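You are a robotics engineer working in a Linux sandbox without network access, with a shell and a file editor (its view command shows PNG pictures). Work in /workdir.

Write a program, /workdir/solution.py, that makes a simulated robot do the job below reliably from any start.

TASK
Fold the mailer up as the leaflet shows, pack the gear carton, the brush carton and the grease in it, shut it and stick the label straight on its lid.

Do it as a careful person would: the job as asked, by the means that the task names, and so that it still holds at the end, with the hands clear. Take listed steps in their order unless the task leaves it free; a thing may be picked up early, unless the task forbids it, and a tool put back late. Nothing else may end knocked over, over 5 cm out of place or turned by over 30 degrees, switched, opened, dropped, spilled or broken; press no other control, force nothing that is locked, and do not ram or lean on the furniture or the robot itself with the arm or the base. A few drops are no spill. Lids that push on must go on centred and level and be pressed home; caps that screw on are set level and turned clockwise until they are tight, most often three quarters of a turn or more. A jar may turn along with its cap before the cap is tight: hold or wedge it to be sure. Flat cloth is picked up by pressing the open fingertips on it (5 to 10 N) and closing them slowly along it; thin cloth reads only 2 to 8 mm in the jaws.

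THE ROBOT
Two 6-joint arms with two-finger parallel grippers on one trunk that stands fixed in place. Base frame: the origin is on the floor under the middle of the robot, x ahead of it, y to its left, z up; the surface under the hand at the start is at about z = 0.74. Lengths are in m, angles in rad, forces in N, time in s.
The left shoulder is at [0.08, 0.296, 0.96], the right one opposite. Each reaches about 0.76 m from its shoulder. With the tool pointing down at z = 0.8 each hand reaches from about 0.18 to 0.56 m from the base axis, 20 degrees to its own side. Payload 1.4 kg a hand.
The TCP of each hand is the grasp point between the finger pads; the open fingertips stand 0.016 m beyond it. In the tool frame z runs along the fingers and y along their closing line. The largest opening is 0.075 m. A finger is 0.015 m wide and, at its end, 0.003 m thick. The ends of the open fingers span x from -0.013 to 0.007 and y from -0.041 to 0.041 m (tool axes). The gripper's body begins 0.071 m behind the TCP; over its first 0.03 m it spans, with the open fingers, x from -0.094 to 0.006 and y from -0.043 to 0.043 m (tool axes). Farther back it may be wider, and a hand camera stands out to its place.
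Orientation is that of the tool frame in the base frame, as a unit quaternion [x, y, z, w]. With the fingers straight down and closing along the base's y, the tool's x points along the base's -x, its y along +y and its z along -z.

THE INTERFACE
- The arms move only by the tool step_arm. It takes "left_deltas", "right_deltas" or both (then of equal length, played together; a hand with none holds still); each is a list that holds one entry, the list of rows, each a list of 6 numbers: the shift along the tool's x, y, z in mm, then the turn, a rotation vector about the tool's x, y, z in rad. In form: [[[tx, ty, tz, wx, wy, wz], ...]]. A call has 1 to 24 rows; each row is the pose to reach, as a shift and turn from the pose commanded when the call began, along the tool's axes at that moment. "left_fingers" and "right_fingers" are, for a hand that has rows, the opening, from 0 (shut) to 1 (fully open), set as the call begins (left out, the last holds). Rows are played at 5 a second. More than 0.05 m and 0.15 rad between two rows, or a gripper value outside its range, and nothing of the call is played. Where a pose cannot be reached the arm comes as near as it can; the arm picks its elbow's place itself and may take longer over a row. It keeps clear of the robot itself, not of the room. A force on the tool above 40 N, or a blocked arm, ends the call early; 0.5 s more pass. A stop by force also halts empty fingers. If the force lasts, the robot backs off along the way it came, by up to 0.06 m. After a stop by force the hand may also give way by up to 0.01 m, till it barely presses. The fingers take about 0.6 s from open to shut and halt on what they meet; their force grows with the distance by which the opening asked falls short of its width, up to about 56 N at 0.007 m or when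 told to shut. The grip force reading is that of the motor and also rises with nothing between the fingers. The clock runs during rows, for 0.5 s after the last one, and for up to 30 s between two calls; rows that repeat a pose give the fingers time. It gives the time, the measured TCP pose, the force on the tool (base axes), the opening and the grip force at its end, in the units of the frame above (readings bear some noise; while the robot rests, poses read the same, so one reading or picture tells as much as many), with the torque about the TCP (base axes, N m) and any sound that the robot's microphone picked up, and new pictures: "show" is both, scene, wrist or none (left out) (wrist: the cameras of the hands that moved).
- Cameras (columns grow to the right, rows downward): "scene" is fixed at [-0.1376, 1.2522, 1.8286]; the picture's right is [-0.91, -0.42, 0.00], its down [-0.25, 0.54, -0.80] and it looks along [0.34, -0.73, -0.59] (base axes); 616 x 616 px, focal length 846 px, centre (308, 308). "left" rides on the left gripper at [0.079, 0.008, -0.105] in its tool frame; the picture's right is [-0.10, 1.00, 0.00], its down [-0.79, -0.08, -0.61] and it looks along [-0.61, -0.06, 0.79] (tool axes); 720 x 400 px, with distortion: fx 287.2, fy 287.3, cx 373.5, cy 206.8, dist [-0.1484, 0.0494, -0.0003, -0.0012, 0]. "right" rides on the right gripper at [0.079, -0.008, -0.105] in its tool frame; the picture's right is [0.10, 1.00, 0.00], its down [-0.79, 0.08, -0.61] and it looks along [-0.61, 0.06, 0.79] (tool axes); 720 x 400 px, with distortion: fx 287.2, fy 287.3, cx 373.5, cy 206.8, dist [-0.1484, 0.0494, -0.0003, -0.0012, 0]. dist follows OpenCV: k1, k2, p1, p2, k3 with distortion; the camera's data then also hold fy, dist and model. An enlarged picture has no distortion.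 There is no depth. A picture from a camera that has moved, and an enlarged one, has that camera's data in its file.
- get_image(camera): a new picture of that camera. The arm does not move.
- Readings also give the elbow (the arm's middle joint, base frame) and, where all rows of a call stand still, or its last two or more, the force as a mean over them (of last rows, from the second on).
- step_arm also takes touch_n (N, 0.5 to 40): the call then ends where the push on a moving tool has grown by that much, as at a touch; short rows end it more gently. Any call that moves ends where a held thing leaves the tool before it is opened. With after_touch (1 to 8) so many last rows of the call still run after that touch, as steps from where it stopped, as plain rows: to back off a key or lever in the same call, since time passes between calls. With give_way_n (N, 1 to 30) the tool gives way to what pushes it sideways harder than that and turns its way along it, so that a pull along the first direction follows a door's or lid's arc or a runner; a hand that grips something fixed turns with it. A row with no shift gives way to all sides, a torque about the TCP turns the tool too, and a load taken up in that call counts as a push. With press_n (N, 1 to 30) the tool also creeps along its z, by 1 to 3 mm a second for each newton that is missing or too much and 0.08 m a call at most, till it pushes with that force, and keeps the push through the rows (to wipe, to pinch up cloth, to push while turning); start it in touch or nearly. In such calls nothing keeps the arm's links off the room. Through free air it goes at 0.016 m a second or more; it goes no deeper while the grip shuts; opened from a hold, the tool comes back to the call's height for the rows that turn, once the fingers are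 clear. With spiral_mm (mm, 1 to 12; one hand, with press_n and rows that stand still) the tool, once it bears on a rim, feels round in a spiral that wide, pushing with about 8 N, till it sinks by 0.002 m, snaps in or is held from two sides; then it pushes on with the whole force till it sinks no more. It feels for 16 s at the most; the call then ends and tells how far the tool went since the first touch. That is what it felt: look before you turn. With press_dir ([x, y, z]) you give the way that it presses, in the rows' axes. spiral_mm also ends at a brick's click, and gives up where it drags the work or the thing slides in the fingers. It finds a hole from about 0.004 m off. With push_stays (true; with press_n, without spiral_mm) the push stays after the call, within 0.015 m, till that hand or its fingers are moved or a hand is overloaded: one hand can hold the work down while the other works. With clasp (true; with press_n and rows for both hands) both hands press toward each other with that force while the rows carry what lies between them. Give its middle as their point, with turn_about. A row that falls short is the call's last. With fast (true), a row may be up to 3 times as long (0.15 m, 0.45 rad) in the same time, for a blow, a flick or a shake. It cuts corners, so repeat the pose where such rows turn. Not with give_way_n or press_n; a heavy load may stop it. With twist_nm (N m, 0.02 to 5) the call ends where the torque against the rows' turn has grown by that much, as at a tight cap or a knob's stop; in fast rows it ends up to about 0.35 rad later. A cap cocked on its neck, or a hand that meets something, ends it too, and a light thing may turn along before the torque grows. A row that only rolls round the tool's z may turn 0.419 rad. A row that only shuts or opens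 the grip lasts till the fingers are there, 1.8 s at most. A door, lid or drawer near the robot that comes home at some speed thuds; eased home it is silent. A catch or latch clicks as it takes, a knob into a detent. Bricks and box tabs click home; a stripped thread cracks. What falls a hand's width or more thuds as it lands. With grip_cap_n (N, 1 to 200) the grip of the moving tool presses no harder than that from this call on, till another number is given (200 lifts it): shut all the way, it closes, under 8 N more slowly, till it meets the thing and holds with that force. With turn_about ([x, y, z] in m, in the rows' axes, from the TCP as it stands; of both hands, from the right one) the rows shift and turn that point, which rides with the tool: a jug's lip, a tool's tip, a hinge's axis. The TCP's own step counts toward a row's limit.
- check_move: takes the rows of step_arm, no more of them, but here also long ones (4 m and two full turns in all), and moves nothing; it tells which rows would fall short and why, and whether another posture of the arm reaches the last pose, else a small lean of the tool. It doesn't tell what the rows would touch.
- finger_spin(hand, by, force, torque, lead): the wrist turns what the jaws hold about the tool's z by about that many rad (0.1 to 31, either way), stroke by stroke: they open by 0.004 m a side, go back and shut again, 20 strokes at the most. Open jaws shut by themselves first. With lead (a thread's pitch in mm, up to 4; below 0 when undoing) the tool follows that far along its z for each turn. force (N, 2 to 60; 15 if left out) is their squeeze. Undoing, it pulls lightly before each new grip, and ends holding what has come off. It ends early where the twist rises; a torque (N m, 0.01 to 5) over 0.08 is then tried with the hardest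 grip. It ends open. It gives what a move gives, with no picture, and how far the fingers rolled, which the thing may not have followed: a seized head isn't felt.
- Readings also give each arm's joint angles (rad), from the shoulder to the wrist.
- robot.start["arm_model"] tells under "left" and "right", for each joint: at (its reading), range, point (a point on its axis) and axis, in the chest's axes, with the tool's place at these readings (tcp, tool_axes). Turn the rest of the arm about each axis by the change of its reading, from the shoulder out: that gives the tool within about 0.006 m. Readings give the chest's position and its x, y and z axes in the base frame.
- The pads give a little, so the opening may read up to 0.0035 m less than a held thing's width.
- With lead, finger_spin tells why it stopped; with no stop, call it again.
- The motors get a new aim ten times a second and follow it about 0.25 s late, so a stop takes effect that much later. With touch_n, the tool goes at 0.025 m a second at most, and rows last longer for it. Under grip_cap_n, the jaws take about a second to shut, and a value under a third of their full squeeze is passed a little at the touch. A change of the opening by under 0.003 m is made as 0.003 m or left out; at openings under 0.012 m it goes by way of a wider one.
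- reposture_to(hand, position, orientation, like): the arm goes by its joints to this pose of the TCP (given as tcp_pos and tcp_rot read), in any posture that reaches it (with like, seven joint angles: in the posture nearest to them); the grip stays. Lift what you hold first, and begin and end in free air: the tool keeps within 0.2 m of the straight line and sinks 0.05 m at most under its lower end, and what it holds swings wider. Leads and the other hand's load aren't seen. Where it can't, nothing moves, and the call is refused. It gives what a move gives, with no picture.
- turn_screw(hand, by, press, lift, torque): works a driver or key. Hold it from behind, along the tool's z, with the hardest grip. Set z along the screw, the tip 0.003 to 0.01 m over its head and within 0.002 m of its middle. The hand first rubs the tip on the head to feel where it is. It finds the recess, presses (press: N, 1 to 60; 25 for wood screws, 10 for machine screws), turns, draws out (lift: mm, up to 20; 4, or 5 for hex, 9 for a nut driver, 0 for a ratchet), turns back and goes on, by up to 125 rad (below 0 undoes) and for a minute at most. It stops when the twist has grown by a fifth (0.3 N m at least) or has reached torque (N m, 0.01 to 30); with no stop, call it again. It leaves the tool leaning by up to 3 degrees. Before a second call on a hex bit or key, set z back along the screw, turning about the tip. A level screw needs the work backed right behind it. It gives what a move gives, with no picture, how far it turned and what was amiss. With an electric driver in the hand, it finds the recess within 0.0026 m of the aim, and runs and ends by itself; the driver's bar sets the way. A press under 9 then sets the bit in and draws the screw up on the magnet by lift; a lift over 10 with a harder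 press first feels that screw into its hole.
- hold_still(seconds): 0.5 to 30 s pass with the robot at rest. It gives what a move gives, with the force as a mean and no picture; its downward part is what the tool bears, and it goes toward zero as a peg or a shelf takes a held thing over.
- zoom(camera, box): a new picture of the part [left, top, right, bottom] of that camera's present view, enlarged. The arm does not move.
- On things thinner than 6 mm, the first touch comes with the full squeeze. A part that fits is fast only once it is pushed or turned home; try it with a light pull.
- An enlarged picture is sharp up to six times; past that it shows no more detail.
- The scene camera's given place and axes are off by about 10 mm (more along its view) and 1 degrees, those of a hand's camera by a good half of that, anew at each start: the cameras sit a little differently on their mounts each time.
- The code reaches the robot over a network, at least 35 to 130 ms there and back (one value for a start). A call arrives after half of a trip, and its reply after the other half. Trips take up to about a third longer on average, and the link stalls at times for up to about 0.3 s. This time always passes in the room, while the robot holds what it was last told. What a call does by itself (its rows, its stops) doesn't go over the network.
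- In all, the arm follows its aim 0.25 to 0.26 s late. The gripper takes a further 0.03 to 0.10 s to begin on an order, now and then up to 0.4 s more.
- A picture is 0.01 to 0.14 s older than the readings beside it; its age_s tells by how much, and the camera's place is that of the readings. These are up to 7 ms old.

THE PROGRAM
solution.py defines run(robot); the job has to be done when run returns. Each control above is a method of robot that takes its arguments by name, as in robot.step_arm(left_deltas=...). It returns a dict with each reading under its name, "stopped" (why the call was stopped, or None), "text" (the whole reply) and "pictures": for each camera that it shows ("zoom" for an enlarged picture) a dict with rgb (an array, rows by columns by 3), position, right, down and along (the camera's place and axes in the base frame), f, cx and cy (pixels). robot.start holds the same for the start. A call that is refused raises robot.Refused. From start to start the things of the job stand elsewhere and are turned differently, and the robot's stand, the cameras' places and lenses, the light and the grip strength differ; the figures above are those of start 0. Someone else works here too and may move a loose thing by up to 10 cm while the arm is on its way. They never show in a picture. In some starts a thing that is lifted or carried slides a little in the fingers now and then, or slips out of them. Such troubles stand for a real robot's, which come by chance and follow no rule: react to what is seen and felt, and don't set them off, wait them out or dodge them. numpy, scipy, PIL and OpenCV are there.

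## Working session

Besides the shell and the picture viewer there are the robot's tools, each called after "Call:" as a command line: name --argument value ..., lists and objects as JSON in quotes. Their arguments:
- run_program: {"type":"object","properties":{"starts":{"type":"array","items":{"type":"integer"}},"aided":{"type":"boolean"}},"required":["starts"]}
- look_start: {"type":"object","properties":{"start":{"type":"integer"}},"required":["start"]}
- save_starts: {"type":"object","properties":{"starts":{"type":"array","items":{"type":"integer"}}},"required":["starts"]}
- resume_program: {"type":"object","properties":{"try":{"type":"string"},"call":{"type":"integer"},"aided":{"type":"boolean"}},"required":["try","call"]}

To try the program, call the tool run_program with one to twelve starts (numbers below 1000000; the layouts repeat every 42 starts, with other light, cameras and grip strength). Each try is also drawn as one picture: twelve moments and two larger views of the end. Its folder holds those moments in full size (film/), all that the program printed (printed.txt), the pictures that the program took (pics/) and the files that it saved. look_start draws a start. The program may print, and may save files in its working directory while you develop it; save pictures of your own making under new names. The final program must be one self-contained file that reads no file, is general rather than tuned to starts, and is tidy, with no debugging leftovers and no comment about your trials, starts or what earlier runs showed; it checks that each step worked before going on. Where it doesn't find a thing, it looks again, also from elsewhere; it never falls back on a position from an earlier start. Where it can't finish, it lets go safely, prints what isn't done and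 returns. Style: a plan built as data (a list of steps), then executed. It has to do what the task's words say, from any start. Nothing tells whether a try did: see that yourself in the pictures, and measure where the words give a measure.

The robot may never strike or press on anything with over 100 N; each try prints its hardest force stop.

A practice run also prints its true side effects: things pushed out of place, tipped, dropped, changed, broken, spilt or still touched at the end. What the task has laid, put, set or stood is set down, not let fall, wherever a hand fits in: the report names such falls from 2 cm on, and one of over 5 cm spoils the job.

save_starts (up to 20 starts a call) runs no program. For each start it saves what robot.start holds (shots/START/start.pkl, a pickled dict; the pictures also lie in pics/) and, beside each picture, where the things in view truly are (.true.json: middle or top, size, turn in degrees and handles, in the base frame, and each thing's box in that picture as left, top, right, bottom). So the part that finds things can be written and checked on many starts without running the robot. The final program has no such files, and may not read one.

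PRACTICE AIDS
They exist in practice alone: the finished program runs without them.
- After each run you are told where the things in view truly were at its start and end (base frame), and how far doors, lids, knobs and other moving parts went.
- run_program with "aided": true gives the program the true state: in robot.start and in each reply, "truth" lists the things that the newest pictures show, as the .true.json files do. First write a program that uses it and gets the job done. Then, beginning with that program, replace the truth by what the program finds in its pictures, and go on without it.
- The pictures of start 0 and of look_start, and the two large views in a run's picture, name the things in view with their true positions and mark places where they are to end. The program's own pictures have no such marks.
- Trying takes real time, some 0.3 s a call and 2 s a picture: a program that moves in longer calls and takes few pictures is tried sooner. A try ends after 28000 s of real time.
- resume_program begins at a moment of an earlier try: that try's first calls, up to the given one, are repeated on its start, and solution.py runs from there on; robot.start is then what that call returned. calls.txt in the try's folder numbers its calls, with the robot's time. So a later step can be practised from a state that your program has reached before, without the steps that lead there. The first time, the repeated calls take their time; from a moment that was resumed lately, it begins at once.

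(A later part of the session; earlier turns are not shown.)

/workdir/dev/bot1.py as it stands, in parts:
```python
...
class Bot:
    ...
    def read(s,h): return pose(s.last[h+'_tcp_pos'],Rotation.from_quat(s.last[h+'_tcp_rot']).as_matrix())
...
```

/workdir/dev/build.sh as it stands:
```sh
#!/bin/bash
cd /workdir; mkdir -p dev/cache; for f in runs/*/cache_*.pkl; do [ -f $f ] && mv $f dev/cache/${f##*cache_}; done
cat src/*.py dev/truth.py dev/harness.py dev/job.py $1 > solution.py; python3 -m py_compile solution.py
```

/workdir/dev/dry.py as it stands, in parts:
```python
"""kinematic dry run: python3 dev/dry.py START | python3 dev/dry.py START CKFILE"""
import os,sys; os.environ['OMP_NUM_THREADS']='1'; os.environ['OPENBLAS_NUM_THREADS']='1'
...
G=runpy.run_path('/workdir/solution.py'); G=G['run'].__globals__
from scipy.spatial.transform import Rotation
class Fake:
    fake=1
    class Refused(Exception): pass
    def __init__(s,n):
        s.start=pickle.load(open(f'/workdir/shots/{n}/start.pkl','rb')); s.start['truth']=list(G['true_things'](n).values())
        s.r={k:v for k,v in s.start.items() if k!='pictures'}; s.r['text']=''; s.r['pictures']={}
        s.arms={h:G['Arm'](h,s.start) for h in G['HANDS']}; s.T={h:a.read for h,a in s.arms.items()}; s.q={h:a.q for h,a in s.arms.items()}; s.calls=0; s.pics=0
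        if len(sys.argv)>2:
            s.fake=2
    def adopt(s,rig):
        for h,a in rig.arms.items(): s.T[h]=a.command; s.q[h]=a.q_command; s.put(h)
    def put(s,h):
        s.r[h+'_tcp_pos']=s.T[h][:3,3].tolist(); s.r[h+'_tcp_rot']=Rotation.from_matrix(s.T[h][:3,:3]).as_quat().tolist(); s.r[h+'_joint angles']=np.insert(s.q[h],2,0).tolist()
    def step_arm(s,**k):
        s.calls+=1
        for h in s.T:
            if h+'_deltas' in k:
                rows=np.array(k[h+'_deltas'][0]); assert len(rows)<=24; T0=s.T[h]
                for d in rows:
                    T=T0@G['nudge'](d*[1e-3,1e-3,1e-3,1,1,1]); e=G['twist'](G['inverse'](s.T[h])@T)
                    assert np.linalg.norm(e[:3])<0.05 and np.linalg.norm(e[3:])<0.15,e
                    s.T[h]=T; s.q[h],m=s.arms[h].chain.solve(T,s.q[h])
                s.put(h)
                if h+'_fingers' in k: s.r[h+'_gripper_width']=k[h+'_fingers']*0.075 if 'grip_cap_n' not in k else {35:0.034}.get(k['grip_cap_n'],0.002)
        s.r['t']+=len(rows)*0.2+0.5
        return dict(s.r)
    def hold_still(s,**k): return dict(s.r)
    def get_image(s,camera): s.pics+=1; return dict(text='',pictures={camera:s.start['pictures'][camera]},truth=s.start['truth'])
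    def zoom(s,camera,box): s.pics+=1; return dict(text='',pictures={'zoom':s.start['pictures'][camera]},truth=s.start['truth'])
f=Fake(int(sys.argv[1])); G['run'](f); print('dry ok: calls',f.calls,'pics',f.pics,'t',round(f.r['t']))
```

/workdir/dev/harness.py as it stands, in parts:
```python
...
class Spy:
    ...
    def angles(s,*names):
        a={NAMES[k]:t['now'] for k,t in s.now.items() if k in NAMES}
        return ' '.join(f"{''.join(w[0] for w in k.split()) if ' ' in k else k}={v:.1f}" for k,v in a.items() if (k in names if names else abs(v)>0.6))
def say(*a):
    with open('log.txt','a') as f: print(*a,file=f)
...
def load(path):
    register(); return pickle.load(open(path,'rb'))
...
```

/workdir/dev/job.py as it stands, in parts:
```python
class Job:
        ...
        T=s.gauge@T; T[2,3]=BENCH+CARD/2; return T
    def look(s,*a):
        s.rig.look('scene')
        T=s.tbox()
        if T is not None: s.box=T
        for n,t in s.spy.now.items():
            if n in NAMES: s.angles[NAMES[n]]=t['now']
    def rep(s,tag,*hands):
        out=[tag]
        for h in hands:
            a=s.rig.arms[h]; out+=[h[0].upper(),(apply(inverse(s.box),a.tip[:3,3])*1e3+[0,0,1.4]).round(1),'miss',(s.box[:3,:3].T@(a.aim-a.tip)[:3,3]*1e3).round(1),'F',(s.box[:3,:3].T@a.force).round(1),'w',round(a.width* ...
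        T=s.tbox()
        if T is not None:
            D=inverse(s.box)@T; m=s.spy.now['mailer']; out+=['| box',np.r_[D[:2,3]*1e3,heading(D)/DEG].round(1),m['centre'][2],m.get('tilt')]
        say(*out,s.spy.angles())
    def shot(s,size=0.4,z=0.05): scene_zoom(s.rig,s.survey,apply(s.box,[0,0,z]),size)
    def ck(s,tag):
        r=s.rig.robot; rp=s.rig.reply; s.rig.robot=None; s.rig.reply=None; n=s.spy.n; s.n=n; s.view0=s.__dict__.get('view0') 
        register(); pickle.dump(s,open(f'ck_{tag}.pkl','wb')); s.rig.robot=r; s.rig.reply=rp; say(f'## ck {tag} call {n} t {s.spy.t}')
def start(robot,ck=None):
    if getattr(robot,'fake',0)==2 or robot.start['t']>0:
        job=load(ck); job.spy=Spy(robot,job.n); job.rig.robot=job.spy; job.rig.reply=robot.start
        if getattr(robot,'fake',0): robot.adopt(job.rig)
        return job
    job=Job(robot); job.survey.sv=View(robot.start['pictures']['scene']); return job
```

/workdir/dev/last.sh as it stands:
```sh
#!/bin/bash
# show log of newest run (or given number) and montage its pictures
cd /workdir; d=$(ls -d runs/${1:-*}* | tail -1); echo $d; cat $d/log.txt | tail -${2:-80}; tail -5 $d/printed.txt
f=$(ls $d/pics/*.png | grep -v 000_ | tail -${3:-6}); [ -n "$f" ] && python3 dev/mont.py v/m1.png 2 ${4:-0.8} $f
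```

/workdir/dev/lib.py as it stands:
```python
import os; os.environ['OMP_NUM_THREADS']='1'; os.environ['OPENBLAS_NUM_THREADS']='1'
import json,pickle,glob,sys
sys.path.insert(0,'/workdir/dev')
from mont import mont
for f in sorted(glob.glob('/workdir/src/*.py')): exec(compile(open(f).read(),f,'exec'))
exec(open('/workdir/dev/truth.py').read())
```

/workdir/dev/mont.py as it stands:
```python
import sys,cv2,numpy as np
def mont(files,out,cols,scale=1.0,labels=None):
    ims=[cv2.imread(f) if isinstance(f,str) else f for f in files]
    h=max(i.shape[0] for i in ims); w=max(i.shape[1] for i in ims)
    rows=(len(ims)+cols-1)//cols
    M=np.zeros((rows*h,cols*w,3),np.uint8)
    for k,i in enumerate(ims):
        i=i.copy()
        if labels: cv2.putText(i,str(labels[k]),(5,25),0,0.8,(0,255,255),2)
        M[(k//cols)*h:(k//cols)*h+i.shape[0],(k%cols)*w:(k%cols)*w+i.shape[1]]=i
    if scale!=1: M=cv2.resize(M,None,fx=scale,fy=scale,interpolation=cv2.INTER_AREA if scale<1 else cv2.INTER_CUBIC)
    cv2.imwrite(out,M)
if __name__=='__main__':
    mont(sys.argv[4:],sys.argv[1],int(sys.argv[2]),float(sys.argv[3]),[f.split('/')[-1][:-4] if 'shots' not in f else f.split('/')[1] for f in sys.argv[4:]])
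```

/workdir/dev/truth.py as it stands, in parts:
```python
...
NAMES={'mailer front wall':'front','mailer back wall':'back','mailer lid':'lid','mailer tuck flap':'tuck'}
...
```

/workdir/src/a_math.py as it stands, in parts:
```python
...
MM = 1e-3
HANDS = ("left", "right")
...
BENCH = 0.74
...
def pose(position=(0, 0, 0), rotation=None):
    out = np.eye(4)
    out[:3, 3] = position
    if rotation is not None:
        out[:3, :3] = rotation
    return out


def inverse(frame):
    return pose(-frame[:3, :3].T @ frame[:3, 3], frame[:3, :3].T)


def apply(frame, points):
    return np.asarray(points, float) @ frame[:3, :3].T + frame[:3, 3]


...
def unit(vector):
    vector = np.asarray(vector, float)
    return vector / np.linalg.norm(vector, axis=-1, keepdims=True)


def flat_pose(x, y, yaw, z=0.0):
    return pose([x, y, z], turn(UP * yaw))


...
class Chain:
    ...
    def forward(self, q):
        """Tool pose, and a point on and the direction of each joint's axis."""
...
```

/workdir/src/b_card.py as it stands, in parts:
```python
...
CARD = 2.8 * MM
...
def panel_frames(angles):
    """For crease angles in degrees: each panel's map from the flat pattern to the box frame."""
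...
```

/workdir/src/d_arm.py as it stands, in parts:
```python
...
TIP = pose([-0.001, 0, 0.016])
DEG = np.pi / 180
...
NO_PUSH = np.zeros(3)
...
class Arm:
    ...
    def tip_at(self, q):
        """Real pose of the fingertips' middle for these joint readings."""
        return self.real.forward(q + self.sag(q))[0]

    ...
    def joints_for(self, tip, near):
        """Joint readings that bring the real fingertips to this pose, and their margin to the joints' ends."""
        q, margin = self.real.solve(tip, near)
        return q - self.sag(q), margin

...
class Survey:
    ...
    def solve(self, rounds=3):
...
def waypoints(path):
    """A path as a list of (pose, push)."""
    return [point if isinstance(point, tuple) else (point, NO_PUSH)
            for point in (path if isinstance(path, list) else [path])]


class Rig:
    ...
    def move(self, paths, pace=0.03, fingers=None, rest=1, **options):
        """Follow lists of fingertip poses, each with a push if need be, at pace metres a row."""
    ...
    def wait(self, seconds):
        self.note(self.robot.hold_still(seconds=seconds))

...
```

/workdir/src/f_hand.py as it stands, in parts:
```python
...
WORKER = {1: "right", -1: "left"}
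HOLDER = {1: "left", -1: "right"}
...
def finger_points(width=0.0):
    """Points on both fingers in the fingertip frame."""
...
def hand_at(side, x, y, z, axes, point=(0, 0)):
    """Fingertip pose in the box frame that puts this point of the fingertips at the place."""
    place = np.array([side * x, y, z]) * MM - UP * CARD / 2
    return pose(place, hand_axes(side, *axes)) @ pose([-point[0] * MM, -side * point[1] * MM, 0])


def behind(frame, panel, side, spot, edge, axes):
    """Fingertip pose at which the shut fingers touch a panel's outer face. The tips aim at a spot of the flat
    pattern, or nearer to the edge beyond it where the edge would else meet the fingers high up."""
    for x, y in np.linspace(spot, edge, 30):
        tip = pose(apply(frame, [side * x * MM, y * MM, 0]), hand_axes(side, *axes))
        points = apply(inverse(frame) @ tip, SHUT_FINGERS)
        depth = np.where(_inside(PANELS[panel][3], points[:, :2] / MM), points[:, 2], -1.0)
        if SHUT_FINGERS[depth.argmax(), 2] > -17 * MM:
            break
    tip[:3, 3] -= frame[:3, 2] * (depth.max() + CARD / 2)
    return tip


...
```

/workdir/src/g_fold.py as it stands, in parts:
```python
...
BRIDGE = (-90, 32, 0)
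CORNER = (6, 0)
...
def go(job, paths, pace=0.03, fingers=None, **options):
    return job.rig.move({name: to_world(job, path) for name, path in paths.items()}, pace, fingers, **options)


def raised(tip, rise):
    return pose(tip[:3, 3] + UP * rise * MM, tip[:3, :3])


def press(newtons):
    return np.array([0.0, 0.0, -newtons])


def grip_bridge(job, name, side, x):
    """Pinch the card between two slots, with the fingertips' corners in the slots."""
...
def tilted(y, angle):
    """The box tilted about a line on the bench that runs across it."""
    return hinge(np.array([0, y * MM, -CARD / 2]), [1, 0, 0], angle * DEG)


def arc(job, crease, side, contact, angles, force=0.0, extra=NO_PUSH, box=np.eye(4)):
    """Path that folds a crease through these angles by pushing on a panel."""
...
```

```bash
cd /workdir; cp runs/026_start25/coll.pkl dev/; cat > dev/t8.py <<'E'
exec(open('/workdir/dev/lib.py').read())
import re
from scipy.optimize import least_squares
st=pickle.load(open('shots/25/start.pkl','rb')); arms={h:Arm(h,st) for h in HANDS}
D=pickle.load(open('dev/coll.pkl','rb')); S={'body':[],'arm':[]}; free={'body':[],'arm':[]}
for kind,name,poses,qs,qall,text in D:
    m=re.search(r'\(row (\d+): the arm would meet (the robot|the other|its).*?short by ([\d.]+) m',text)
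    if not m:
        if 'every' in text: free[kind].append((qs[-1],qall['left']))
        else: print(text[:150])
        continue
    k=int(m[1])-1
    if k==0 or (m[2]=='the robot')!=(kind=='body'): continue
    T=poses[k].copy(); T[:3,3]+=unit(poses[k-1][:3,3]-poses[k][:3,3])*float(m[3])
    S[kind].append((arms[name].chain.solve(T,qs[k])[0],qall['left']))
print({k:(len(v),len(free[k])) for k,v in S.items()})
pickle.dump((S,free),open('dev/coll2.pkl','wb'))
rows=[]
for q,_ in S['body']:
    T,p,ax=arms['left'].chain.forward(q); c=apply(T,[0.079,0,-0.105])
    rows.append(np.r_[T[:3,3],p[4],p[3],c])
rows=np.array(rows); print(rows[np.argsort(rows[:,4])][::2].round(3)*100)
E
python3 dev/t8.py
```

```text
{'body': (67, 43), 'arm': (128, 12)}
[[ 32.6  -6.2  78.4  20.5 -16.9  87.   19.2 -12.8  94.1  26.1  -1.4  88.8]
 [ 22.8  -5.6  80.2  21.7 -10.6  98.   19.7  -5.5 104.4  13.7   0.3  87.5]
 [ 21.2  -1.8  80.8  24.5  -7.1  98.3  22.4  -2.8 105.2  14.    3.8  90.2]
 [ 20.9   6.3  83.9  15.6  -5.8  96.2  15.3  -4.6 104.5   8.3   4.5  87.4]
 [ 22.1  -5.4  84.9  18.4  -5.5 102.8  16.2   1.  107.6  23.8   5.7  91.8]
 [ 21.6   9.1  86.2  19.7  -5.2  97.8  19.3  -4.1 106.1  21.   11.8  99.1]
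 [ 23.5   6.   77.9  23.9  -4.1  93.6  22.3  -1.  101.2  18.4  11.6  88.7]
 [ 27.9   3.2  79.4  16.9  -2.8  93.1  14.7   3.8  97.9  18.9  11.6  83.8]
 [ 26.4   1.7  81.2  17.1  -2.1  96.9  14.7   4.6 101.3  17.9  10.8  85.4]
 [ 27.3  -6.8  83.   28.8   2.2  99.   23.7   8.4 101.3  17.7   1.4  86.5]
 [ 22.5  10.2  86.1  14.9   2.8 101.3  13.1   8.2 107.6  16.5  18.5  94.3]
 [ 27.1  12.8  79.9  20.    5.5  95.1  17.1  10.5 101.1  23.8  20.6  89.9]
 [ 27.8  12.9  77.1  28.3   6.2  94.4  24.7  10.  101.   17.9  16.4  85. ]
 [ 21.1  14.3  79.   24.2  10.   96.1  21.6  12.9 103.5  12.2   8.9  86.9]
 [ 24.1  22.7  85.1  14.9  12.1  97.4  12.3  17.3 103.5  12.3  27.   88.9]
 [ 23.1  28.2  81.2  25.4  12.7  91.   24.5  13.4  99.3  19.6  28.5  93.9]
 [ 21.   18.8  77.   26.1  13.2  94.   22.8  16.  101.2  13.8  23.3  87.1]
 [ 26.7  31.8  84.3  22.9  15.8  91.5  21.2  17.2  99.6  25.1  30.   97.2]
 [ 23.3  18.   80.8  25.5  17.6  98.6  21.   20.4 105.2  25.6  28.7  88.1]
 [ 29.9  31.4  77.3  22.7  17.6  86.6  17.4  21.5  91.8  21.2  33.3  86.9]
 [ 25.9  34.1  91.9  27.6  19.6 103.4  23.8  21.4 110.7  14.9  29.8  97.6]
 [ 21.6   6.8  84.   27.7  20.3  93.8  21.6  23.   98.8  16.7  10.9  95.5]
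 [ 21.3  25.5  77.9  27.9  21.3  94.7  24.2  22.8 102.   15.7  31.4  88.2]
 [ 22.3  26.8  86.6  28.2  23.2 103.9  23.7  24.6 110.9  14.2  30.1  96.4]
 [ 21.4  29.7  85.   23.4  25.9 102.   19.5  26.8 109.3  24.8  37.5  95. ]
 [ 21.5  33.7  86.9  26.9  26.3 103.1  22.2  27.1 110.   12.5  33.4  96.5]
 [ 29.2  34.9  76.9  31.2  27.5  93.7  25.2  28.1  99.5  19.8  26.8  81.1]
 [ 23.8  31.7  83.4  22.   32.1 100.6  16.4  31.4 106.8  23.   41.8  91.8]
 [ 23.8  27.4  81.5  25.5  36.   97.9  20.   34.3 104.   13.   27.9  89. ]
 [ 23.7  30.3  78.6  25.3  41.   93.5  21.4  38.8 100.7  17.5  26.6  89.5]
 [ 22.3  35.9  82.5  27.2  42.8  99.   23.6  40.6 106.3  13.7  34.3  92.3]
 [ 21.9  28.3  90.2  27.7  43.1  99.9  26.8  42.5 108.3  14.7  31.6 100.7]
 [ 21.3  27.6  87.6  25.1  44.5  94.4  25.2  44.6 102.8  15.7  30.8  99.1]
 [ 22.7  29.1  81.5  25.7  44.8  91.   24.5  43.9  99.2  15.6  30.8  92.4]]
```

```bash
cd /workdir; cat > dev/t9.py <<'E'
exec(open('/workdir/dev/lib.py').read())
from scipy.optimize import least_squares
st=pickle.load(open('shots/25/start.pkl','rb')); arms={h:Arm(h,st) for h in HANDS}
S,free=pickle.load(open('dev/coll2.pkl','rb'))
def frames(h,q):
    T,p,ax=arms[h].chain.forward(q); return T,p,ax
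def spheres(F,x):
    T,p,ax=F; out=[];r=[]
    t=np.linspace(0,1,7)[:,None]
    for k in range(NC):
        a,b,rad=x[7*k:7*k+3],x[7*k+3:7*k+6],x[7*k+6]
        out.append(apply(T,a+t*(b-a))); r+=[rad]*7
    y=x[7*NC:]
    out.append(p[4]+t*(p[3]-p[4])); r+=[y[0]]*7
    out.append(p[3]+np.linspace(0,1,12)[:,None]*(p[2]-p[3])); r+=[y[1]]*12
    out.append(p[4]+t*(apply(T,[-0.044,0,-0.1])-p[4])); r+=[y[2]]*7
    return np.vstack(out),np.array(r)
NC=3
x0=np.r_[-0.01,0,-0.01,-0.044,0,-0.09,0.04, -0.08,0,-0.08,0,0,-0.08,0.045, 0.0,0,-0.12,0.079,0,-0.105,0.03, 0.05,0.045,0.05]
A=[(frames('right',q),frames('left',ql)) for q,ql in S['arm']]
def gap(a,b,x):
    (p,r),(q,s)=spheres(a,x),spheres(b,x); d=np.linalg.norm(p[:,None]-q[None],axis=2)-r[:,None]-s[None]; return d.min(),np.unravel_index(d.argmin(),d.shape)
f=lambda x: np.r_[[gap(a,b,x)[0] for a,b in A],(x-x0)*0.1]
x=least_squares(f,x0,loss='soft_l1',f_scale=0.004).x; r=f(x)[:len(A)]*1e3
print((x*1e3).round(),r.std(),np.sort(r)[[0,3,10,-10,-3,-1]].round(1))
import collections; print(collections.Counter(tuple(int(min(i//7,5)) for i in gap(a,b,x)[1]) for a,b in A))
# body
Bd=[spheres(frames('left',q),x) for q,_ in S['body']]; Fr=[spheres(frames('left',q),x) for q,_ in free['body']]
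def bgap(s,z):
    p,r=s
    def box(x1,ym,z1): 
        d=np.stack([p[:,0]-x1,np.abs(p[:,1])-ym,p[:,2]-z1],1); return np.linalg.norm(d.clip(0),axis=1)+d.max(1).clip(None,0)
    base=np.linalg.norm(np.c_[p[:,0]-z[3],p[:,1]-0.296,(p[:,2]-z[4]).clip(0)],axis=1)-z[5]
    mast=np.hypot(p[:,0]-z[6],p[:,1])-z[7]
    return np.array([(box(*z[:3])-r).min(),(base-r).min(),(mast-r).min()])
z0=np.array([0.12,0.38,0.88,0.06,0.96,0.05,-0.05,0.05])
g=lambda z: np.r_[[bgap(s,z).min() for s in Bd],[min(bgap(s,z).min(),0) for s in Fr],(z-z0)*0.02]
z=least_squares(g,z0,loss='soft_l1',f_scale=0.004).x; r=g(z)[:len(Bd)]*1e3
print(z.round(3),r.std(),np.sort(r).round(0),collections.Counter(bgap(s,z).argmin() for s in Bd),g(z)[len(Bd):-8].min())
pickle.dump((x,z),open('dev/coll3.pkl','wb'))
E
python3 dev/t9.py
```

```text
[  13.   -1.  -21.  -40.   -5.  -91.  -38.  -80.   14. -127.   -8.  -12. -101.   15.    1.    7. -122.   80.   15. -108.  -11.   50.   36.   42.] 10.542913953570913 [-23.  -15.7 -11.3  14.1  30.3  50. ]
Counter({(3, 3): 78, (5, 3): 19, (5, 5): 18, (3, 5): 7, (1, 3): 4, (5, 2): 1, (3, 4): 1})
[ 0.19  0.37  0.89  0.06  0.98  0.09 -0.05  0.05] 12.303777789625723 [-40. -39. -37. -23. -23. -17. -14. -13. -12. -11. -10. -10.  -9.  -9.  -9.  -8.  -7.  -6.  -4.  -4.  -4.  -4.  -2.  -2.  -1.  -1.  -1.  -1.  -1.  -0.  -0.  -0.  -0.   0.   0.   1.   1.   2.   2.
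   3.   3.   3.   5.   5.   5.   6.   6.   6.   7.   7.   8.   8.   8.   9.   9.   9.   9.  10.  10.  10.  10.  11.  12.  14.  18.  22.  22.] Counter({np.int64(0): 50, np.int64(1): 17}) -0.013627540939895775
```

```bash
cd /workdir; cat > dev/coll.py <<'E'
def _hand_cloud():
    pts=[finger_points(0.03)[::5]]
    box=lambda x,y,z,n=4: np.stack(np.meshgrid(np.linspace(*x,n),np.linspace(*y,n),np.linspace(*z,3)),-1).reshape(-1,3)*MM
    pts+=[box((-95,8),(-45,45),(-87,-117),5),box((62,100),(-20,20),(-103,-143),3),box((0,62),(-5,5),(-125,-135),3)]
    return apply(TIP,np.vstack(pts))
HC=_hand_cloud()
def cloud(chain,q,x):
    T,p,ax=chain.forward(q); t=np.linspace(0,1,6)[:,None]
    F4=pose(p[3],np.c_[np.cross(ax[3],ax[4]),ax[3],ax[4]]); F5=pose(p[4],np.c_[np.cross(ax[4],ax[5]),ax[4],ax[5]])
    out=[apply(T,HC)]; r=[x[0]]*len(HC)
    for k,F in enumerate((F4,F4,F5,F5)):
        a=x[3+7*k:10+7*k]; out.append(apply(F,a[:3]+t*(a[3:6]-a[:3]))); r+=[a[6]]*6
    out.append(p[3]+np.linspace(0,1,12)[:,None]*(p[2]-p[3])); r+=[x[1]]*12
    out.append(p[5]+t*(apply(T,[-0.044,0,-0.1])-p[5])); r+=[x[2]]*6
    return np.vstack(out),np.array(r)
def arm_gap(a,b):
    from scipy.spatial.distance import cdist
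    return (cdist(a[0],b[0])-a[1][:,None]-b[1][None]).min()
def body_gap(s,z):
    p,r=s
    d=np.stack([p[:,0]-z[0],np.abs(p[:,1])-z[1],np.maximum(p[:,2]-z[2],z[3]-p[:,2])],1); slab=np.linalg.norm(d.clip(0),axis=1)+d.max(1).clip(None,0)
    base=np.linalg.norm(np.c_[p[:,0]-z[4],np.abs(p[:,1])-0.296,(p[:,2]-z[5]).clip(0)],axis=1)-z[6]
    return min((slab-r).min(),(base-r).min())
E
cat > dev/t9.py <<'E'
exec(open('/workdir/dev/lib.py').read()); exec(open('/workdir/dev/coll.py').read())
from scipy.optimize import least_squares
st=pickle.load(open('shots/25/start.pkl','rb')); C={h:Arm(h,st).chain for h in HANDS}
S,free=pickle.load(open('dev/coll2.pkl','rb'))
T,p,ax=C['left'].forward(np.array([0,0.5,1.2,1.0,1.57,0]))
F4=pose(p[3],np.c_[np.cross(ax[3],ax[4]),ax[3],ax[4]]); F5=pose(p[4],np.c_[np.cross(ax[4],ax[5]),ax[4],ax[5]])
a=apply(inverse(F4),p[4]); b=apply(inverse(F5),p[5]); print(a,b)
x0=np.r_[0.008,0.036,0.04, 0,-0.02,0,0,0.02,0,0.04, a-[0,0,0.02],a+[0,0,0.02],0.04, 0,-0.02,0,0,0.02,0,0.04, b-[0,0,0.02],b+[0,0,0.02],0.04]
z0=np.array([0.15,0.38,0.89,0.8,0.06,0.96,0.05]); n=len(x0)
def res(v):
    x,z=v[:n],v[n:]
    return np.r_[[arm_gap(cloud(C['right'],q,x),cloud(C['left'],ql,x)) for q,ql in S['arm']],[body_gap(cloud(C['left'],q,x),z) for q,_ in S['body']],[min(0,body_gap(cloud(C['left'],q,x),z)) for q,_ in free['body']],(x-x0)*0.1,(z-z0)*0.02]
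v=least_squares(res,np.r_[x0,z0],loss='soft_l1',f_scale=0.004,max_nfev=30).x; r=res(v)*1e3; m=len(S['arm']); k=len(S['body'])
print((v*1e3).round()); print(r[:m].std(),np.sort(r[:m])[[0,3,10,-10,-3,-1]].round(1)); print(r[m:m+k].std(),np.sort(r[m:m+k])[[0,3,10,-10,-3,-1]].round(1))
pickle.dump((v[:n],v[n:]),open('dev/coll3.pkl','wb'))
E
time python3 dev/t9.py
```

```text
[0.07 0.   0.04] [ 0.   -0.04 -0.04]
[  2.  45.  -2.  -4. -13.   2.  -6.  15. -12.  33.  64.  23.  31.  64.  -0.  79.  27.  -8. -52.  25. -21.  67.   8.   9.   0. -47. -70. -27. -54.  -7.   6. 206. 378. 868. 870.  68. 990.  35.]
3.223423107493252 [-14.6  -3.8  -2.5   3.3   8.3  17.4]
5.670985472934084 [-10.3  -4.   -0.7   2.5  20.4  23.8]
real	2m4.549s
user	2m4.463s
sys	0m0.056s
```

```bash
cd /workdir; python3 - <<'E'
s=open('dev/dry.py').read()
s=s.replace("class Fake:","""exec(open('/workdir/dev/coll.py').read(),G); CX,CZ=pickle.load(open('/workdir/dev/coll3.pkl','rb'))
def box_gaps(job,h,tip,width):
    pts=G['apply'](tip,np.vstack([G['finger_points'](width)[::3],G['apply'](G['inverse'](G['TIP']),G['HC'][-129:])])); out={'bench':pts[G['apply'](G['inverse'](tip),pts)[:,2]<-0.025,2].min()-0.74}
    for n,F in G['panel_frames'](job.angles).items():
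        p=G['apply'](G['inverse'](job.box@F),pts)*1e3; o=np.array(G['PANELS'][n][3],np.float32)
        p=p[(np.abs(p[:,2])<15)&(p[:,:2]>o.min(0)-15).all(1)&(p[:,:2]<o.max(0)+15).all(1)]
        if len(p): out[n]=min(np.hypot(max(0,-G['cv2'].pointPolygonTest(o,(float(a),float(b)),True)),c) for a,b,c in p)/1e3-0.0014
    return out
class Fake:""")
s=s.replace("        s.r['t']+=len(rows)","""        s.r['t']+=len(rows)""")
s=s.replace("        s.calls+=1\n","        s.calls+=1; Q={h:[] for h in s.T}\n")
s=s.replace("s.q[h],m=s.arms[h].chain.solve(T,s.q[h])\n","s.q[h],m=s.arms[h].chain.solve(T,s.q[h]); Q[h].append(s.q[h]); s.low('joint '+h[0],m/10)\n")
s=s.replace("        s.r['t']+=len(rows)*0.2+0.5\n","""        s.r['t']+=len(rows)*0.2+0.5
        for i in range(len(rows)):
            c={h:G['cloud'](s.arms[h].chain,Q[h][i] if Q[h] else s.q[h],CX) for h in s.T}; s.low('arms',G['arm_gap'](*c.values()))
            for h in s.T: s.low('body '+h[0],G['body_gap'](c[h],CZ))
        job=G.get('JOB')
        if job:
            for h in s.T:
                a=job.rig.arms[h]
                for q in s.aims[h]:
                    for n,g in box_gaps(job,h,a.tip_at(q),s.r[h+'_gripper_width']).items(): s.low(h[0].upper()+':'+n,g+0.015)
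                s.aims[h]=[]
                if Q[h]: s.T0,s.q0=s.T[h],s.q[h]; s.q[h]=a.q_aim+a.lead*0; s.T[h]=a.chain.forward(s.q[h])[0]; s.put(h); s.T[h],s.q[h]=s.T0,s.q0
""")
s=s.replace("    def put(s,h):","    mins={}; aims={'left':[],'right':[]}\n    def low(s,k,v): s.mins[k]=min(s.mins.get(k,9),v)\n    def report(s):\n        t=' '.join(f\"{k}={v*1e3-(15 if ':' in k else 0):.0f}\" for k,v in s.mins.items() if v<0.025); s.mins={}; return t\n    def put(s,h):")
s=s.replace("f=Fake(int","""_order=G['Arm'].order
def order(a,q,push): Fake.aims[a.name].append(q); return _order(a,q,push)
G['Arm'].order=order
f=Fake(int""").replace("G['run'](f); print","G['DRY']=f\ntry: G['run'](f)\nfinally: print(open('log.txt').read())\nprint")
open('dev/dry.py','w').write(s)
s=open('dev/job.py').read()
s=s.replace("    def look(s,*a):\n","    def look(s,*a):\n        if 'DRY' in globals(): return\n").replace("        out=[tag]\n","        out=[tag]\n        if 'DRY' in globals(): return say(tag,DRY.report())\n")
s=s.replace("def start(robot,ck=None):","def start(robot,ck=None):\n    global JOB\n    JOB=start_(robot,ck); return JOB\ndef start_(robot,ck):")
s=s.replace("    def shot(s,size=0.4,z=0.05): scene","    def sync(s):\n        if 'DRY' in globals(): return\n        for n,t in s.spy.now.items():\n            if n in NAMES: s.angles[NAMES[n]]=t['now']\n    def shot(s,size=0.4,z=0.05): scene")
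open('dev/job.py','w').write(s)
s=open('src/f_hand.py').read()
s=s.replace("> -17 * MM","> -23 * MM")
open('src/f_hand.py','w').write(s)
s=open('src/g_fold.py').read()
a=s.index('def arc'); 
s=s[:a]+'''def arc(job, crease, side, contact, first, last, force=0.0, extra=NO_PUSH, box=np.eye(4)):
    """Path that folds a crease from one angle to another by pushing on a panel."""
    panel, spot, edge, stances = contact
    path = []
    for angle in np.linspace(first, last, int(np.ceil(abs(last - first) / 8)) + 1):
        frame = box @ panel_frames({**job.angles, crease: angle})[panel]
        axes = [np.interp(angle, list(stances), values) for values in zip(*stances.values())]
        path.append((behind(frame, panel, side, spot, edge, axes), force * frame[:3, 2] + np.multiply(extra, [side, 1, 1])))
    return path


def slack(path):
    return [tip for tip, _ in path]


def shifted(tip, side, x, y, z):
    return pose(np.array([side * x, y, z]) * MM) @ tip


def hold_peak(job, name, point, seconds):
    """Get the fingers right to the end of a fold, and keep them there."""
    arm, (tip, push) = job.rig.arms[name], point
    way = unit(push)
    aim = tip
    for _ in range(3):
        short = (tip - inverse(job.box) @ arm.tip)[:3, 3] @ way
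        if abs(short) < 1 * MM:
            break
        aim = pose(short * way) @ aim
        go(job, {name: (aim, push)})
    job.rig.wait(seconds)


def spring_back(peak):
    return 0.6 * (peak - 8)
'''
open('src/g_fold.py','w').write(s)
E
cat > dev/e1.py <<'E'

def back1(job,s):
    A,B=HOLDER[s],WORKER[s]
    c=BACK; T=tilted(-114,6.5)
    first=shifted(arc(job,'back',s,c,0,0,box=T)[0][0],s,1,0,-2); out=shifted(first,s,25,0,10)
    go(job,{A:T@job.grip},0.005); go(job,{B:[raised(out,70),out]},fingers={B:0}); go(job,{B:first},0.01); job.rep('dived',A,B)
    job.angles['lid']=7
    go(job,{A:[job.grip,(job.grip,press(12))],B:arc(job,'back',s,c,12,12,0.8,(-0.4,0,0))},0.005); job.rep('level',A,B)
    for a,b in((12,45),(45,78)):
        go(job,{B:arc(job,'back',s,c,a,b,0.8,(-0.3,0,0))},0.015); job.rep(f'back {b}',A,B)
    job.shot(); job.angles['lid']=0
    path=slack(arc(job,'back',s,c,70,30))
    go(job,{B:path+[shifted(path[-1],s,40,0,20)]},0.02); job.angles['back']=38; job.sync(); job.rep('back off',A,B)
BACK=('tuck',(58,238),(77,238),{0:(0,10,45),90:(10,15,40),150:(70,25,10)})
FRONT=lambda x:('front',(x,-100),(x,-113),{0:(90,25,-24),90:(90,25,-15)})
def front1(job,s):
    A,B=HOLDER[s],WORKER[s]
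    c=FRONT(65); T=tilted(56.5,-12)
    first=shifted(arc(job,'front',s,c,0,0,box=T)[0][0],s,0,-2,0); out=shifted(first,s,0,-10,0)
    go(job,{B:[hand_at(s,210,-30,130,(60,20,0)),raised(out,50)]}); go(job,{A:T@job.grip},0.005); go(job,{B:out}); go(job,{B:first},0.01); job.rep('dived',A,B)
    go(job,{A:[job.grip,(job.grip,press(15))],B:arc(job,'front',s,c,38,38,2.5,(0,1.5,0))},0.004); job.rep('level',A,B)
    for a,b in((38,60),(60,95)):
        go(job,{B:arc(job,'front',s,c,a,b,2.5)},0.006); job.rep(f'front {b}',A,B)
    job.shot()
    path=slack(arc(job,'front',s,c,80,40))
    go(job,{B:path+[shifted(path[-1],s,30,-5,50)]},0.02); job.angles['front']=48; job.sync(); job.rep('front off',A,B)
def hold_chain(job,s):
    A=HOLDER[s]; tip=hand_at(s,-190,0,3,(-90,33,0),CORNER)
    go(job,{A:[raised(tip,70),raised(tip,6)]},fingers={A:0.07},grip_cap_n=200); go(job,{A:[tip,(tip,press(18))]},0.006); job.rep('chain',A)
def back2(job,s,peak):
    A,B=HOLDER[s],WORKER[s]; c=BACK; a=job.angles['back']
    first=arc(job,'back',s,c,a-4,a-4)[0][0]
    go(job,{B:[hand_at(s,210,-30,130,(60,20,0)),shifted(first,s,40,0,20),first]},fingers={B:0}); job.angles['lid']=7
    for a,b in((a,75),(75,110),(110,peak)):
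        path=arc(job,'back',s,c,a,b,0.8); go(job,{B:path},0.015); job.rep(f'back {b}',A,B)
    hold_peak(job,B,path[-1],3); job.rep('peak',A,B); job.shot(); job.angles['lid']=0
    path=slack(arc(job,'back',s,c,peak-5,spring_back(peak)-10))
    go(job,{B:path+[shifted(path[-1],s,70,0,0),hand_at(s,210,-30,130,(60,20,0))]},0.025); job.angles['back']=spring_back(peak); job.sync(); job.rep('back off',A,B)
def front2(job,s,peak):
    A,B=HOLDER[s],WORKER[s]; c=FRONT(-30); a=job.angles['front']
    first=shifted(arc(job,'front',s,c,a-3,a-3)[0][0],s,0,-3,0)
    go(job,{B:[shifted(first,s,0,-12,60),shifted(first,s,0,-8,0),first]},fingers={B:0})
    for a,b in((a,90),(90,peak)):
        path=arc(job,'front',s,c,a,b,2.5); go(job,{B:path},0.006); job.rep(f'front {b}',A,B)
    hold_peak(job,B,path[-1],3); job.rep('peak',A,B); job.shot()
    path=slack(arc(job,'front',s,c,peak-5,spring_back(peak)-10))
    go(job,{B:path+[shifted(path[-1],s,30,-5,50)]},0.02); job.angles['front']=spring_back(peak); job.sync(); job.rep('front off',A,B)
def carry(job,A,W):
    job.rig.move({A:[raised(job.box@job.grip,6),raised(W@job.grip,6),W@job.grip]},0.01); job.box=W; job.rep('moved',A)
def run(robot):
    job=start(robot); rig=job.rig; s=-1; A,B=HOLDER[s],WORKER[s]
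    grip_bridge(job,A,s,86)
    carry(job,A,flat_pose(0.37,0.02,-90*DEG,BENCH+CARD/2)); job.ck('moved')
    back1(job,s); job.ck('back1')
    carry(job,A,flat_pose(0.42,0.02,-90*DEG,BENCH+CARD/2))
    front1(job,s); job.ck('front1')
    go(job,{A:job.grip},fingers={A:0.05},grip_cap_n=200,rest=2); go(job,{A:raised(job.grip,70)}); job.look()
    hold_chain(job,s); back2(job,s,145); job.ck('back2'); front2(job,s,145); job.ck('front2')
E
sed -i "s/{35:0.034}.get(k\['grip_cap_n'\],0.002)/{35:0.034,200:k[h+'_fingers']*0.075}.get(k['grip_cap_n'],0.002)/" dev/dry.py
dev/build.sh dev/e1.py && python3 dev/dry.py 25
```

```text
bridge joint l=23 joint r=16 R:floor=-1 R:left outer=3
pinched R:floor=-1 R:left outer=3
moved R:floor=-1 R:left outer=2
## ck moved call 6 t 14.2
Traceback (most recent call last):
  File "/workdir/dev/dry.py", line 64, in <module>
    try: G['run'](f)
         ~~~~~~~~^^^
  File "/workdir/solution.py", line 1070, in run
    back1(job,s); job.ck('back1')
    ~~~~~^^^^^^^
  File "/workdir/solution.py", line 1022, in back1
    go(job,{A:T@job.grip},0.005); go(job,{B:[raised(out,70),out]},fingers={B:0}); go(job,{B:first},0.01); job.rep('dived',A,B)
                                  ~~^^^^^^^^^^^^^^^^^^^^^^^^^^^^^^^^^^^^^^^^^^^^
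  File "/workdir/solution.py", line 807, in go
    return job.rig.move({name: to_world(job, path) for name, path in paths.items()}, pace, fingers, **options)
           ~~~~~~~~~~~~^^^^^^^^^^^^^^^^^^^^^^^^^^^^^^^^^^^^^^^^^^^^^^^^^^^^^^^^^^^^^^^^^^^^^^^^^^^^^^^^^^^^^^^
  File "/workdir/solution.py", line 603, in move
    rows = self.rows(paths, pace)
  File "/workdir/solution.py", line 595, in rows
    raise Failed(f"the {name} hand can't reach {np.round(b[:3, 3], 3)}")
<run_path>.Failed: the left hand can't reach [0.61 0.11 0.84]
```

```bash
cd /workdir; cat > dev/t8.py <<'E'
exec(open('/workdir/dev/lib.py').read()); exec(open('/workdir/dev/coll.py').read()); CX,CZ=pickle.load(open('/workdir/dev/coll3.pkl','rb'))
st=pickle.load(open('shots/25/start.pkl','rb')); arms={h:Arm(h,st) for h in HANDS}
class J: angles={}
def marg(h,B,path):
    a=arms[h]; q=np.array([0.3*a.side,0.3,1.3,1.0,1.57,0]); m=9; g=9
    for t,_ in waypoints(path):
        q,mm=a.joints_for(B@t,q); m=min(m,mm)
        if mm<0: return -9
        g=min(g,body_gap(cloud(a.chain,q,CX),CZ))
    return min(m*100,g*1000)
s=-1
for pitch in (10,22):
  c=('tuck',(58,236),(77,236),{0:(0,pitch,45),90:(10,pitch,40),150:(70,25,10)})
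  f=arc(J,'back',s,c,0,0,box=tilted(-114,6.5))[0][0]; P=[shifted(f,s,25,0,50),f]+slack(arc(J,'back',s,c,12,78))[::2]
  H=[hand_at(s,87,0,0,BRIDGE,CORNER),hand_at(s,87,0,70,BRIDGE,CORNER)]
  for y in (-0.1,0,0.08):
    print('pitch',pitch,'y',y,' yaw -10..50')
    for x in (0.28,0.32,0.36,0.40,0.44):
        print(x,' '.join(f"{marg('left',B,P):3.0f}/{marg('right',B,H):<3.0f}" for B in (flat_pose(x,y,(w-90)*DEG,0.7414) for w in range(-10,60,10))))
E
python3 dev/t8.py
```

```text
pitch 10 y -0.1  yaw -10..50
0.28  58/38   90/27   97/6    99/-1   76/-1   39/-1   11/-1 
0.32  -9/76   76/67   96/46  104/26   94/10   67/-0   41/-1 
0.36  -9/108  -9/107  84/86  102/66  106/50   84/36   58/25 
0.4  -9/111  -9/103  -9/94   91/79  108/59   93/39   75/18 
0.44  -9/100  -9/92   -9/83   70/72   98/53   96/32   78/12 
pitch 10 y 0  yaw -10..50
0.28  69/38   81/27   86/6    91/-0   72/-0   39/-0   11/-1 
0.32  -9/77   78/67   85/46   91/26   87/10   67/-0   41/-0 
0.36  -9/112  43/107  85/86   91/66   97/50   84/36   58/26 
0.4  -9/102  -9/96   65/88   91/79   97/68  101/57   75/39 
0.44  -9/89   -9/83   -9/74   77/64   97/53  106/41   93/29 
pitch 10 y 0.08  yaw -10..50
0.28  54/38   72/27   79/6    82/-0   75/-0   38/-1   11/-1 
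0.32  30/77   63/67   79/46   82/26   86/10   71/1    41/0  
0.36  -9/96   44/91   74/85   83/66   87/50   86/36   67/26 
0.4  -9/82   -9/76   56/70   83/61   88/51   94/39   82/26 
0.44  -9/-9   -9/-9   -9/-9   71/-9   89/-9   95/-9   98/-9 
pitch 22 y -0.1  yaw -10..50
0.28  93/38  105/27   91/6    77/-1   61/-1   32/-1    4/-1 
0.32  75/76   96/67  111/46  100/26   79/10   56/-0   36/-1 
0.36  -9/108  80/107 100/86  110/66   97/50   72/36   51/25 
0.4  -9/111  -9/103  85/94  104/79  100/59   86/39   67/18 
0.44  -9/100  -9/92   51/83   90/72  102/53   89/32   72/12 
pitch 22 y 0  yaw -10..50
0.28  86/38   92/27   88/6    71/-0   55/-0   32/-0    5/-1 
0.32  85/77   91/67   98/46   86/26   69/10   49/-0   27/-0 
0.36  68/112  90/107  98/86  103/66   85/50   66/36   43/26 
0.4  -9/102  72/96   94/88  106/79  101/68   84/57   60/39 
0.44  -9/89   -9/83   75/74   96/64  111/53  101/41   78/29 
pitch 22 y 0.08  yaw -10..50
0.28  78/38   82/27   87/6    70/-0   55/-0   32/-1    5/-1 
0.32  77/77   82/67   87/46   86/26   68/10   53/1    34/0  
0.36  75/96   82/91   88/85   94/66   84/50   67/36   50/26 
0.4  -9/82   75/76   88/70   95/61  101/51   82/39   66/26 
0.44  -9/-9   -9/-9   76/-9   95/-9  103/-9   99/-9   81/-9 
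```

```bash
cd /workdir; sed -i 's/flat_pose(0.37,0.02,-90\*DEG/flat_pose(0.37,0.0,-75*DEG/; s/flat_pose(0.42,0.02,-90\*DEG/flat_pose(0.42,0.0,-73*DEG/; s/{0:(0,10,45),90:(10,15,40)/{0:(0,14,45),90:(10,18,40)/' dev/e1.py; dev/build.sh dev/e1.py && python3 dev/dry.py 25
```

```text
bridge joint l=23 joint r=16 R:floor=-1 R:left outer=3
pinched R:floor=-1 R:left outer=3
moved R:floor=-1 R:left outer=2 R:front=-1
## ck moved call 6 t 14.8
dived R:floor=1 R:left outer=5
level L:lid=9 L:tuck=4 R:floor=-1 R:left outer=2
back 45 
back 78 arms=-1
back off arms=2
## ck back1 call 14 t 33.7
moved R:floor=-1 R:left outer=3 R:back=-1 R:left back ear=5
dived body l=-1 L:left wing=5 joint r=15 R:floor=-1 R:left outer=3
level arms=10 body l=2 R:floor=-1 R:left outer=2
front 60 arms=7 body l=12
front 95 arms=-13
front off arms=3 body l=0
## ck front1 call 24 t 54.80000000000001
chain joint r=24 body l=1 R:floor=-1 R:left outer=2 R:right inner=0
back 75 body l=5 L:tuck=-1 L:lid=10
back 110 
back 145 body l=23
peak 
back off 
## ck back2 call 36 t 85.00000000000001
front 90 body l=18 L:front=-1
front 145 
peak 
front off L:front=7
## ck front2 call 42 t 96.8

dry ok: calls 36 pics 4 t 97
```

```bash
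cd /workdir; sed -i 's/press(12)/press(7)/; s/press(15)/press(8)/; s/flat_pose(0.42,0.0,-73\*DEG/flat_pose(0.435,0.0,-75*DEG/; s/{0:(90,25,-24),90:(90,25,-15)}/{0:(90,33,-22),90:(90,33,-15)}/; s/hand_at(s,210,-30,130/hand_at(s,190,0,120/g' dev/e1.py; dev/build.sh dev/e1.py && python3 dev/dry.py 25
```

```text
bridge joint l=23 joint r=16 R:floor=-1 R:left outer=3
pinched R:floor=-1 R:left outer=3
moved R:floor=-1 R:left outer=2 R:front=-1
## ck moved call 6 t 14.8
dived R:floor=1 R:left outer=5
level L:lid=9 L:tuck=4 R:floor=-1 R:left outer=2
back 45 arms=20
back 78 arms=-5
back off arms=-1
## ck back1 call 14 t 33.3
moved R:floor=-1 R:left outer=3 R:back=-1 R:left back ear=5 R:lid=8
Traceback (most recent call last):
  File "/workdir/dev/dry.py", line 64, in <module>
    try: G['run'](f)
         ~~~~~~~~^^^
  File "/workdir/solution.py", line 1072, in run
    front1(job,s); job.ck('front1')
    ~~~~~~^^^^^^^
  File "/workdir/solution.py", line 1036, in front1
    go(job,{B:[hand_at(s,190,0,120,(60,20,0)),raised(out,50)]}); go(job,{A:T@job.grip},0.005); go(job,{B:out}); go(job,{B:first},0.01); job.rep('dived',A,B)
                                                                 ~~^^^^^^^^^^^^^^^^^^^^^^^^^^
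  File "/workdir/solution.py", line 807, in go
    return job.rig.move({name: to_world(job, path) for name, path in paths.items()}, pace, fingers, **options)
           ~~~~~~~~~~~~^^^^^^^^^^^^^^^^^^^^^^^^^^^^^^^^^^^^^^^^^^^^^^^^^^^^^^^^^^^^^^^^^^^^^^^^^^^^^^^^^^^^^^^
  File "/workdir/solution.py", line 603, in move
    rows = self.rows(paths, pace)
  File "/workdir/solution.py", line 595, in rows
    raise Failed(f"the {name} hand can't reach {np.round(b[:3, 3], 3)}")
<run_path>.Failed: the right hand can't reach [0.41 0.09 0.76]
```

Call:
run_program --starts '[25]' --aided true

```text
start 25: the program crashed; ended at 37 s after 14 calls; force stops 0; side effects: sp box is still touched; picture: runs/027_start25/film.png
truly, at the start (base frame, m): mailer middle [0.378, 0.029, 0.741], turned -98.0 degrees; gear carton middle [0.332, 0.429, 0.75], turned 99.0 degrees; mailer inside top [0.382, 0.028, 0.743], turned -98.0 degrees; brush carton middle [0.478, 0.304, 0.749], turned 145.0 degrees; grease middle [0.57, 0.261, 0.75], turned 3.0 degrees; label middle [0.486, -0.283, 0.815], turned -114.0 degrees; label feeder middle [0.525, -0.3, 0.777], turned -114.0 degrees; mailer right inner wall middle [0.351, -0.156, 0.741], turned to 0.0 degrees (shut 90.0, open 0.0); mailer right wall top middle [0.356, -0.124, 0.741], turned to 0.0 degrees (shut 90.0, open 0.0); mailer right outer wall middle [0.361, -0.092, 0.741], turned to -0.0 degrees (shut 90.0, open 0.0); mailer right front ear middle [0.278, -0.072, 0.741], turned to -0.0 degrees (shut 90.0, open 0.0); mailer right back ear middle [0.445, -0.097, 0.741], turned to 0.0 degrees (shut 90.0, open 0.0); mailer left inner wall middle [0.405, 0.214, 0.741], turned to 0.0 degrees (shut 90.0, open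 0.0); mailer right lid wing middle [0.532, -0.098, 0.741], turned to 0.0 degrees (shut 90.0, open 0.0)
truly, at the end (base frame, m): mailer middle [0.369, -0.009, 0.741], turned -76.0 degrees; gear carton middle [0.332, 0.429, 0.75], turned 99.0 degrees; mailer inside top [0.373, -0.008, 0.743], turned -76.0 degrees; brush carton middle [0.478, 0.304, 0.749], turned 145.0 degrees; grease middle [0.57, 0.261, 0.75], turned 3.0 degrees; label middle [0.486, -0.283, 0.815], turned -114.0 degrees; mailer left outer wall middle [0.339, 0.109, 0.742], turned to 0.5 degrees (shut 90.0, open 0.0); mailer left wall top middle [0.331, 0.141, 0.742], turned to 0.0 degrees (shut 90.0, open 0.0); mailer left back ear middle [0.422, 0.123, 0.743], turned to 0.1 degrees (shut 90.0, open 0.0); mailer left front ear middle [0.259, 0.081, 0.742], turned to 0.4 degrees (shut 90.0, open 0.0); mailer left inner wall middle [0.323, 0.172, 0.742], turned to 0.0 degrees (shut 90.0, open 0.0); mailer front wall middle [0.287, -0.03, 0.742], turned to 1.3 degrees (shut 90.0, open 0.0); mailer back wall middle [0.452, 0.012, 0.743], turned to 2.1 degrees (shut 90.0, open 0.0); mailer left lid wing middle [0.509, 0.133, 0.744], turned to 0.0 degrees (shut 90.0, open 0.0); mailer lid middle [0.534, 0.033, 0.744], turned to -1.3 degrees (shut 90.0, open 0.0); mailer right outer wall middle [0.4, -0.128, 0.742], turned to 0.0 degrees (shut 90.0, open 0.0)
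truly, parts that move: mailer right inner wall turns from 90 (shut) to 0 (open) degrees: 0 at the start, 0 to 0 on the way, 0 at the end; mailer right wall top turns from 90 (shut) to 0 (open) degrees: 0 at the start, 0 to 0 on the way, 0 at the end; mailer right outer wall turns from 90 (shut) to 0 (open) degrees: -0 at the start, -0 to 0.1 on the way, 0 at the end; mailer right front ear turns from 90 (shut) to 0 (open) degrees: -0 at the start, -0 to -0 on the way, -0 at the end; mailer right back ear turns from 90 (shut) to 0 (open) degrees: 0 at the start, 0 to 0 on the way, 0 at the end; mailer left inner wall turns from 90 (shut) to 0 (open) degrees: 0 at the start, 0 to 0 on the way, 0 at the end; mailer right lid wing turns from 90 (shut) to 0 (open) degrees: 0 at the start, 0 to 0 on the way, 0 at the end; mailer left front ear turns from 90 (shut) to 0 (open) degrees: -0 at the start, -0 to 0.4 on the way, 0.4 at the end
Traceback (most recent call last):
  File "solution.py", line 1070, in run
    back1(job,s); job.ck('back1')
    ~~~~~^^^^^^^
  File "solution.py", line 1026, in back1
    go(job,{B:arc(job,'back',s,c,a,b,0.8,(-0.3,0,0))},0.015); job.rep(f'back {b}',A,B)
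    ~~^^^^^^^^^^^^^^^^^^^^^^^^^^^^^^^^^^^^^^^^^^^^^^^^^^^^^^
  File "solution.py", line 807, in go
    return job.rig.move({name: to_world(job, path) for name, path in paths.items()}, pace, fingers, **options)
           ~~~~~~~~~~~~^^^^^^^^^^^^^^^^^^^^^^^^^^^^^^^^^^^^^^^^^^^^^^^^^^^^^^^^^^^^^^^^^^^^^^^^^^^^^^^^^^^^^^^
  File "solution.py", line 618, in move
    raise Failed(reply["stopped"] or "a hand fell short of its path")
<run_path>.Failed: a hand fell short of its path
```

```bash
cd /workdir; dev/last.sh | cut -c1-260
```

```text
runs/027_start25
bridge R [-89.9  -1.8   5. ] miss [-2.   1.8  0.2] F [-0.  -0.1 -5.9] w 55.1 | box [ 0. -0. -0.] 0.741 0 
bridge R [-93.4   0.9   3.7] miss [-0.4  0.9  1.4] F [ 0.8 -0.3 -4.9] w 54.8 | box [ 0. -0. -0.] 0.741 0 
bridge R [-90.1  -1.8   4.7] miss [-2.2  2.7  0.5] F [-0.6  0.4 -6.7] w 55.1 | box [ 0.9 -0.1  0. ] 0.741 0 
pinched R [-90.5   0.4   2.8] miss [-1.8  0.5  2.3] F [-0.4  0.1 -6. ] w 34.0 | box [1.6 0.6 0.6] 0.742 0 
moved R [-91.   -2.7   2.8] miss [-0.8  2.6  0.8] F [-0.   0.3 -0. ] w 34.0 | box [ 0.8 -3.1  0.2] 0.742 0 
## ck moved call 8 t 21.4
dived R [-90.   -4.5  13.1] miss [-1.8  3.3  3.5] F [0.3 0.1 0.8] w 34.0 L [-68.8 236.7  20.6] miss [ 1.9  1.2 -1.8] F [ 1.2  0.6 -0.9] w 0.0 | box [ 2.8 -3.8  0.3] 0.752 6 front=1.3
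level R [-86.6   1.1   3. ] miss [-5.3 -1.2  0.7] F [-0.9 -0.  -7.7] w 34.0 L [-67.4 238.5  30.4] miss [ 1.5 -1.3  2.1] F [ 0.2 -0.8  1.2] w 0.0 | box [ 5.2  0.  -0.2] 0.742 0 lid=5.8 back=7.9 front=1.3
back 45 R [-86.8   0.9   3. ] miss [-5.1 -1.   0.7] F [-0.8  0.  -7.7] w 34.0 L [-64.6 190.2 125.9] miss [-1.3  0.8  0.1] F [ 0.2 -0.3  0.4] w 0.0 | box [ 5.2  0.  -0.2] 0.741 0 front=1.3 back=2.1 lid=-1.3
   >> 14 left hand out of reach, approached as far as the arm can: row 10 (row 10: the arm would meet the other arm; short by 0.008 m and 0.0 rad)
    return job.rig.move({name: to_world(job, path) for name, path in paths.items()}, pace, fingers, **options)
           ~~~~~~~~~~~~^^^^^^^^^^^^^^^^^^^^^^^^^^^^^^^^^^^^^^^^^^^^^^^^^^^^^^^^^^^^^^^^^^^^^^^^^^^^^^^^^^^^^^^
  File "solution.py", line 618, in move
    raise Failed(reply["stopped"] or "a hand fell short of its path")
<run_path>.Failed: a hand fell short of its path
```

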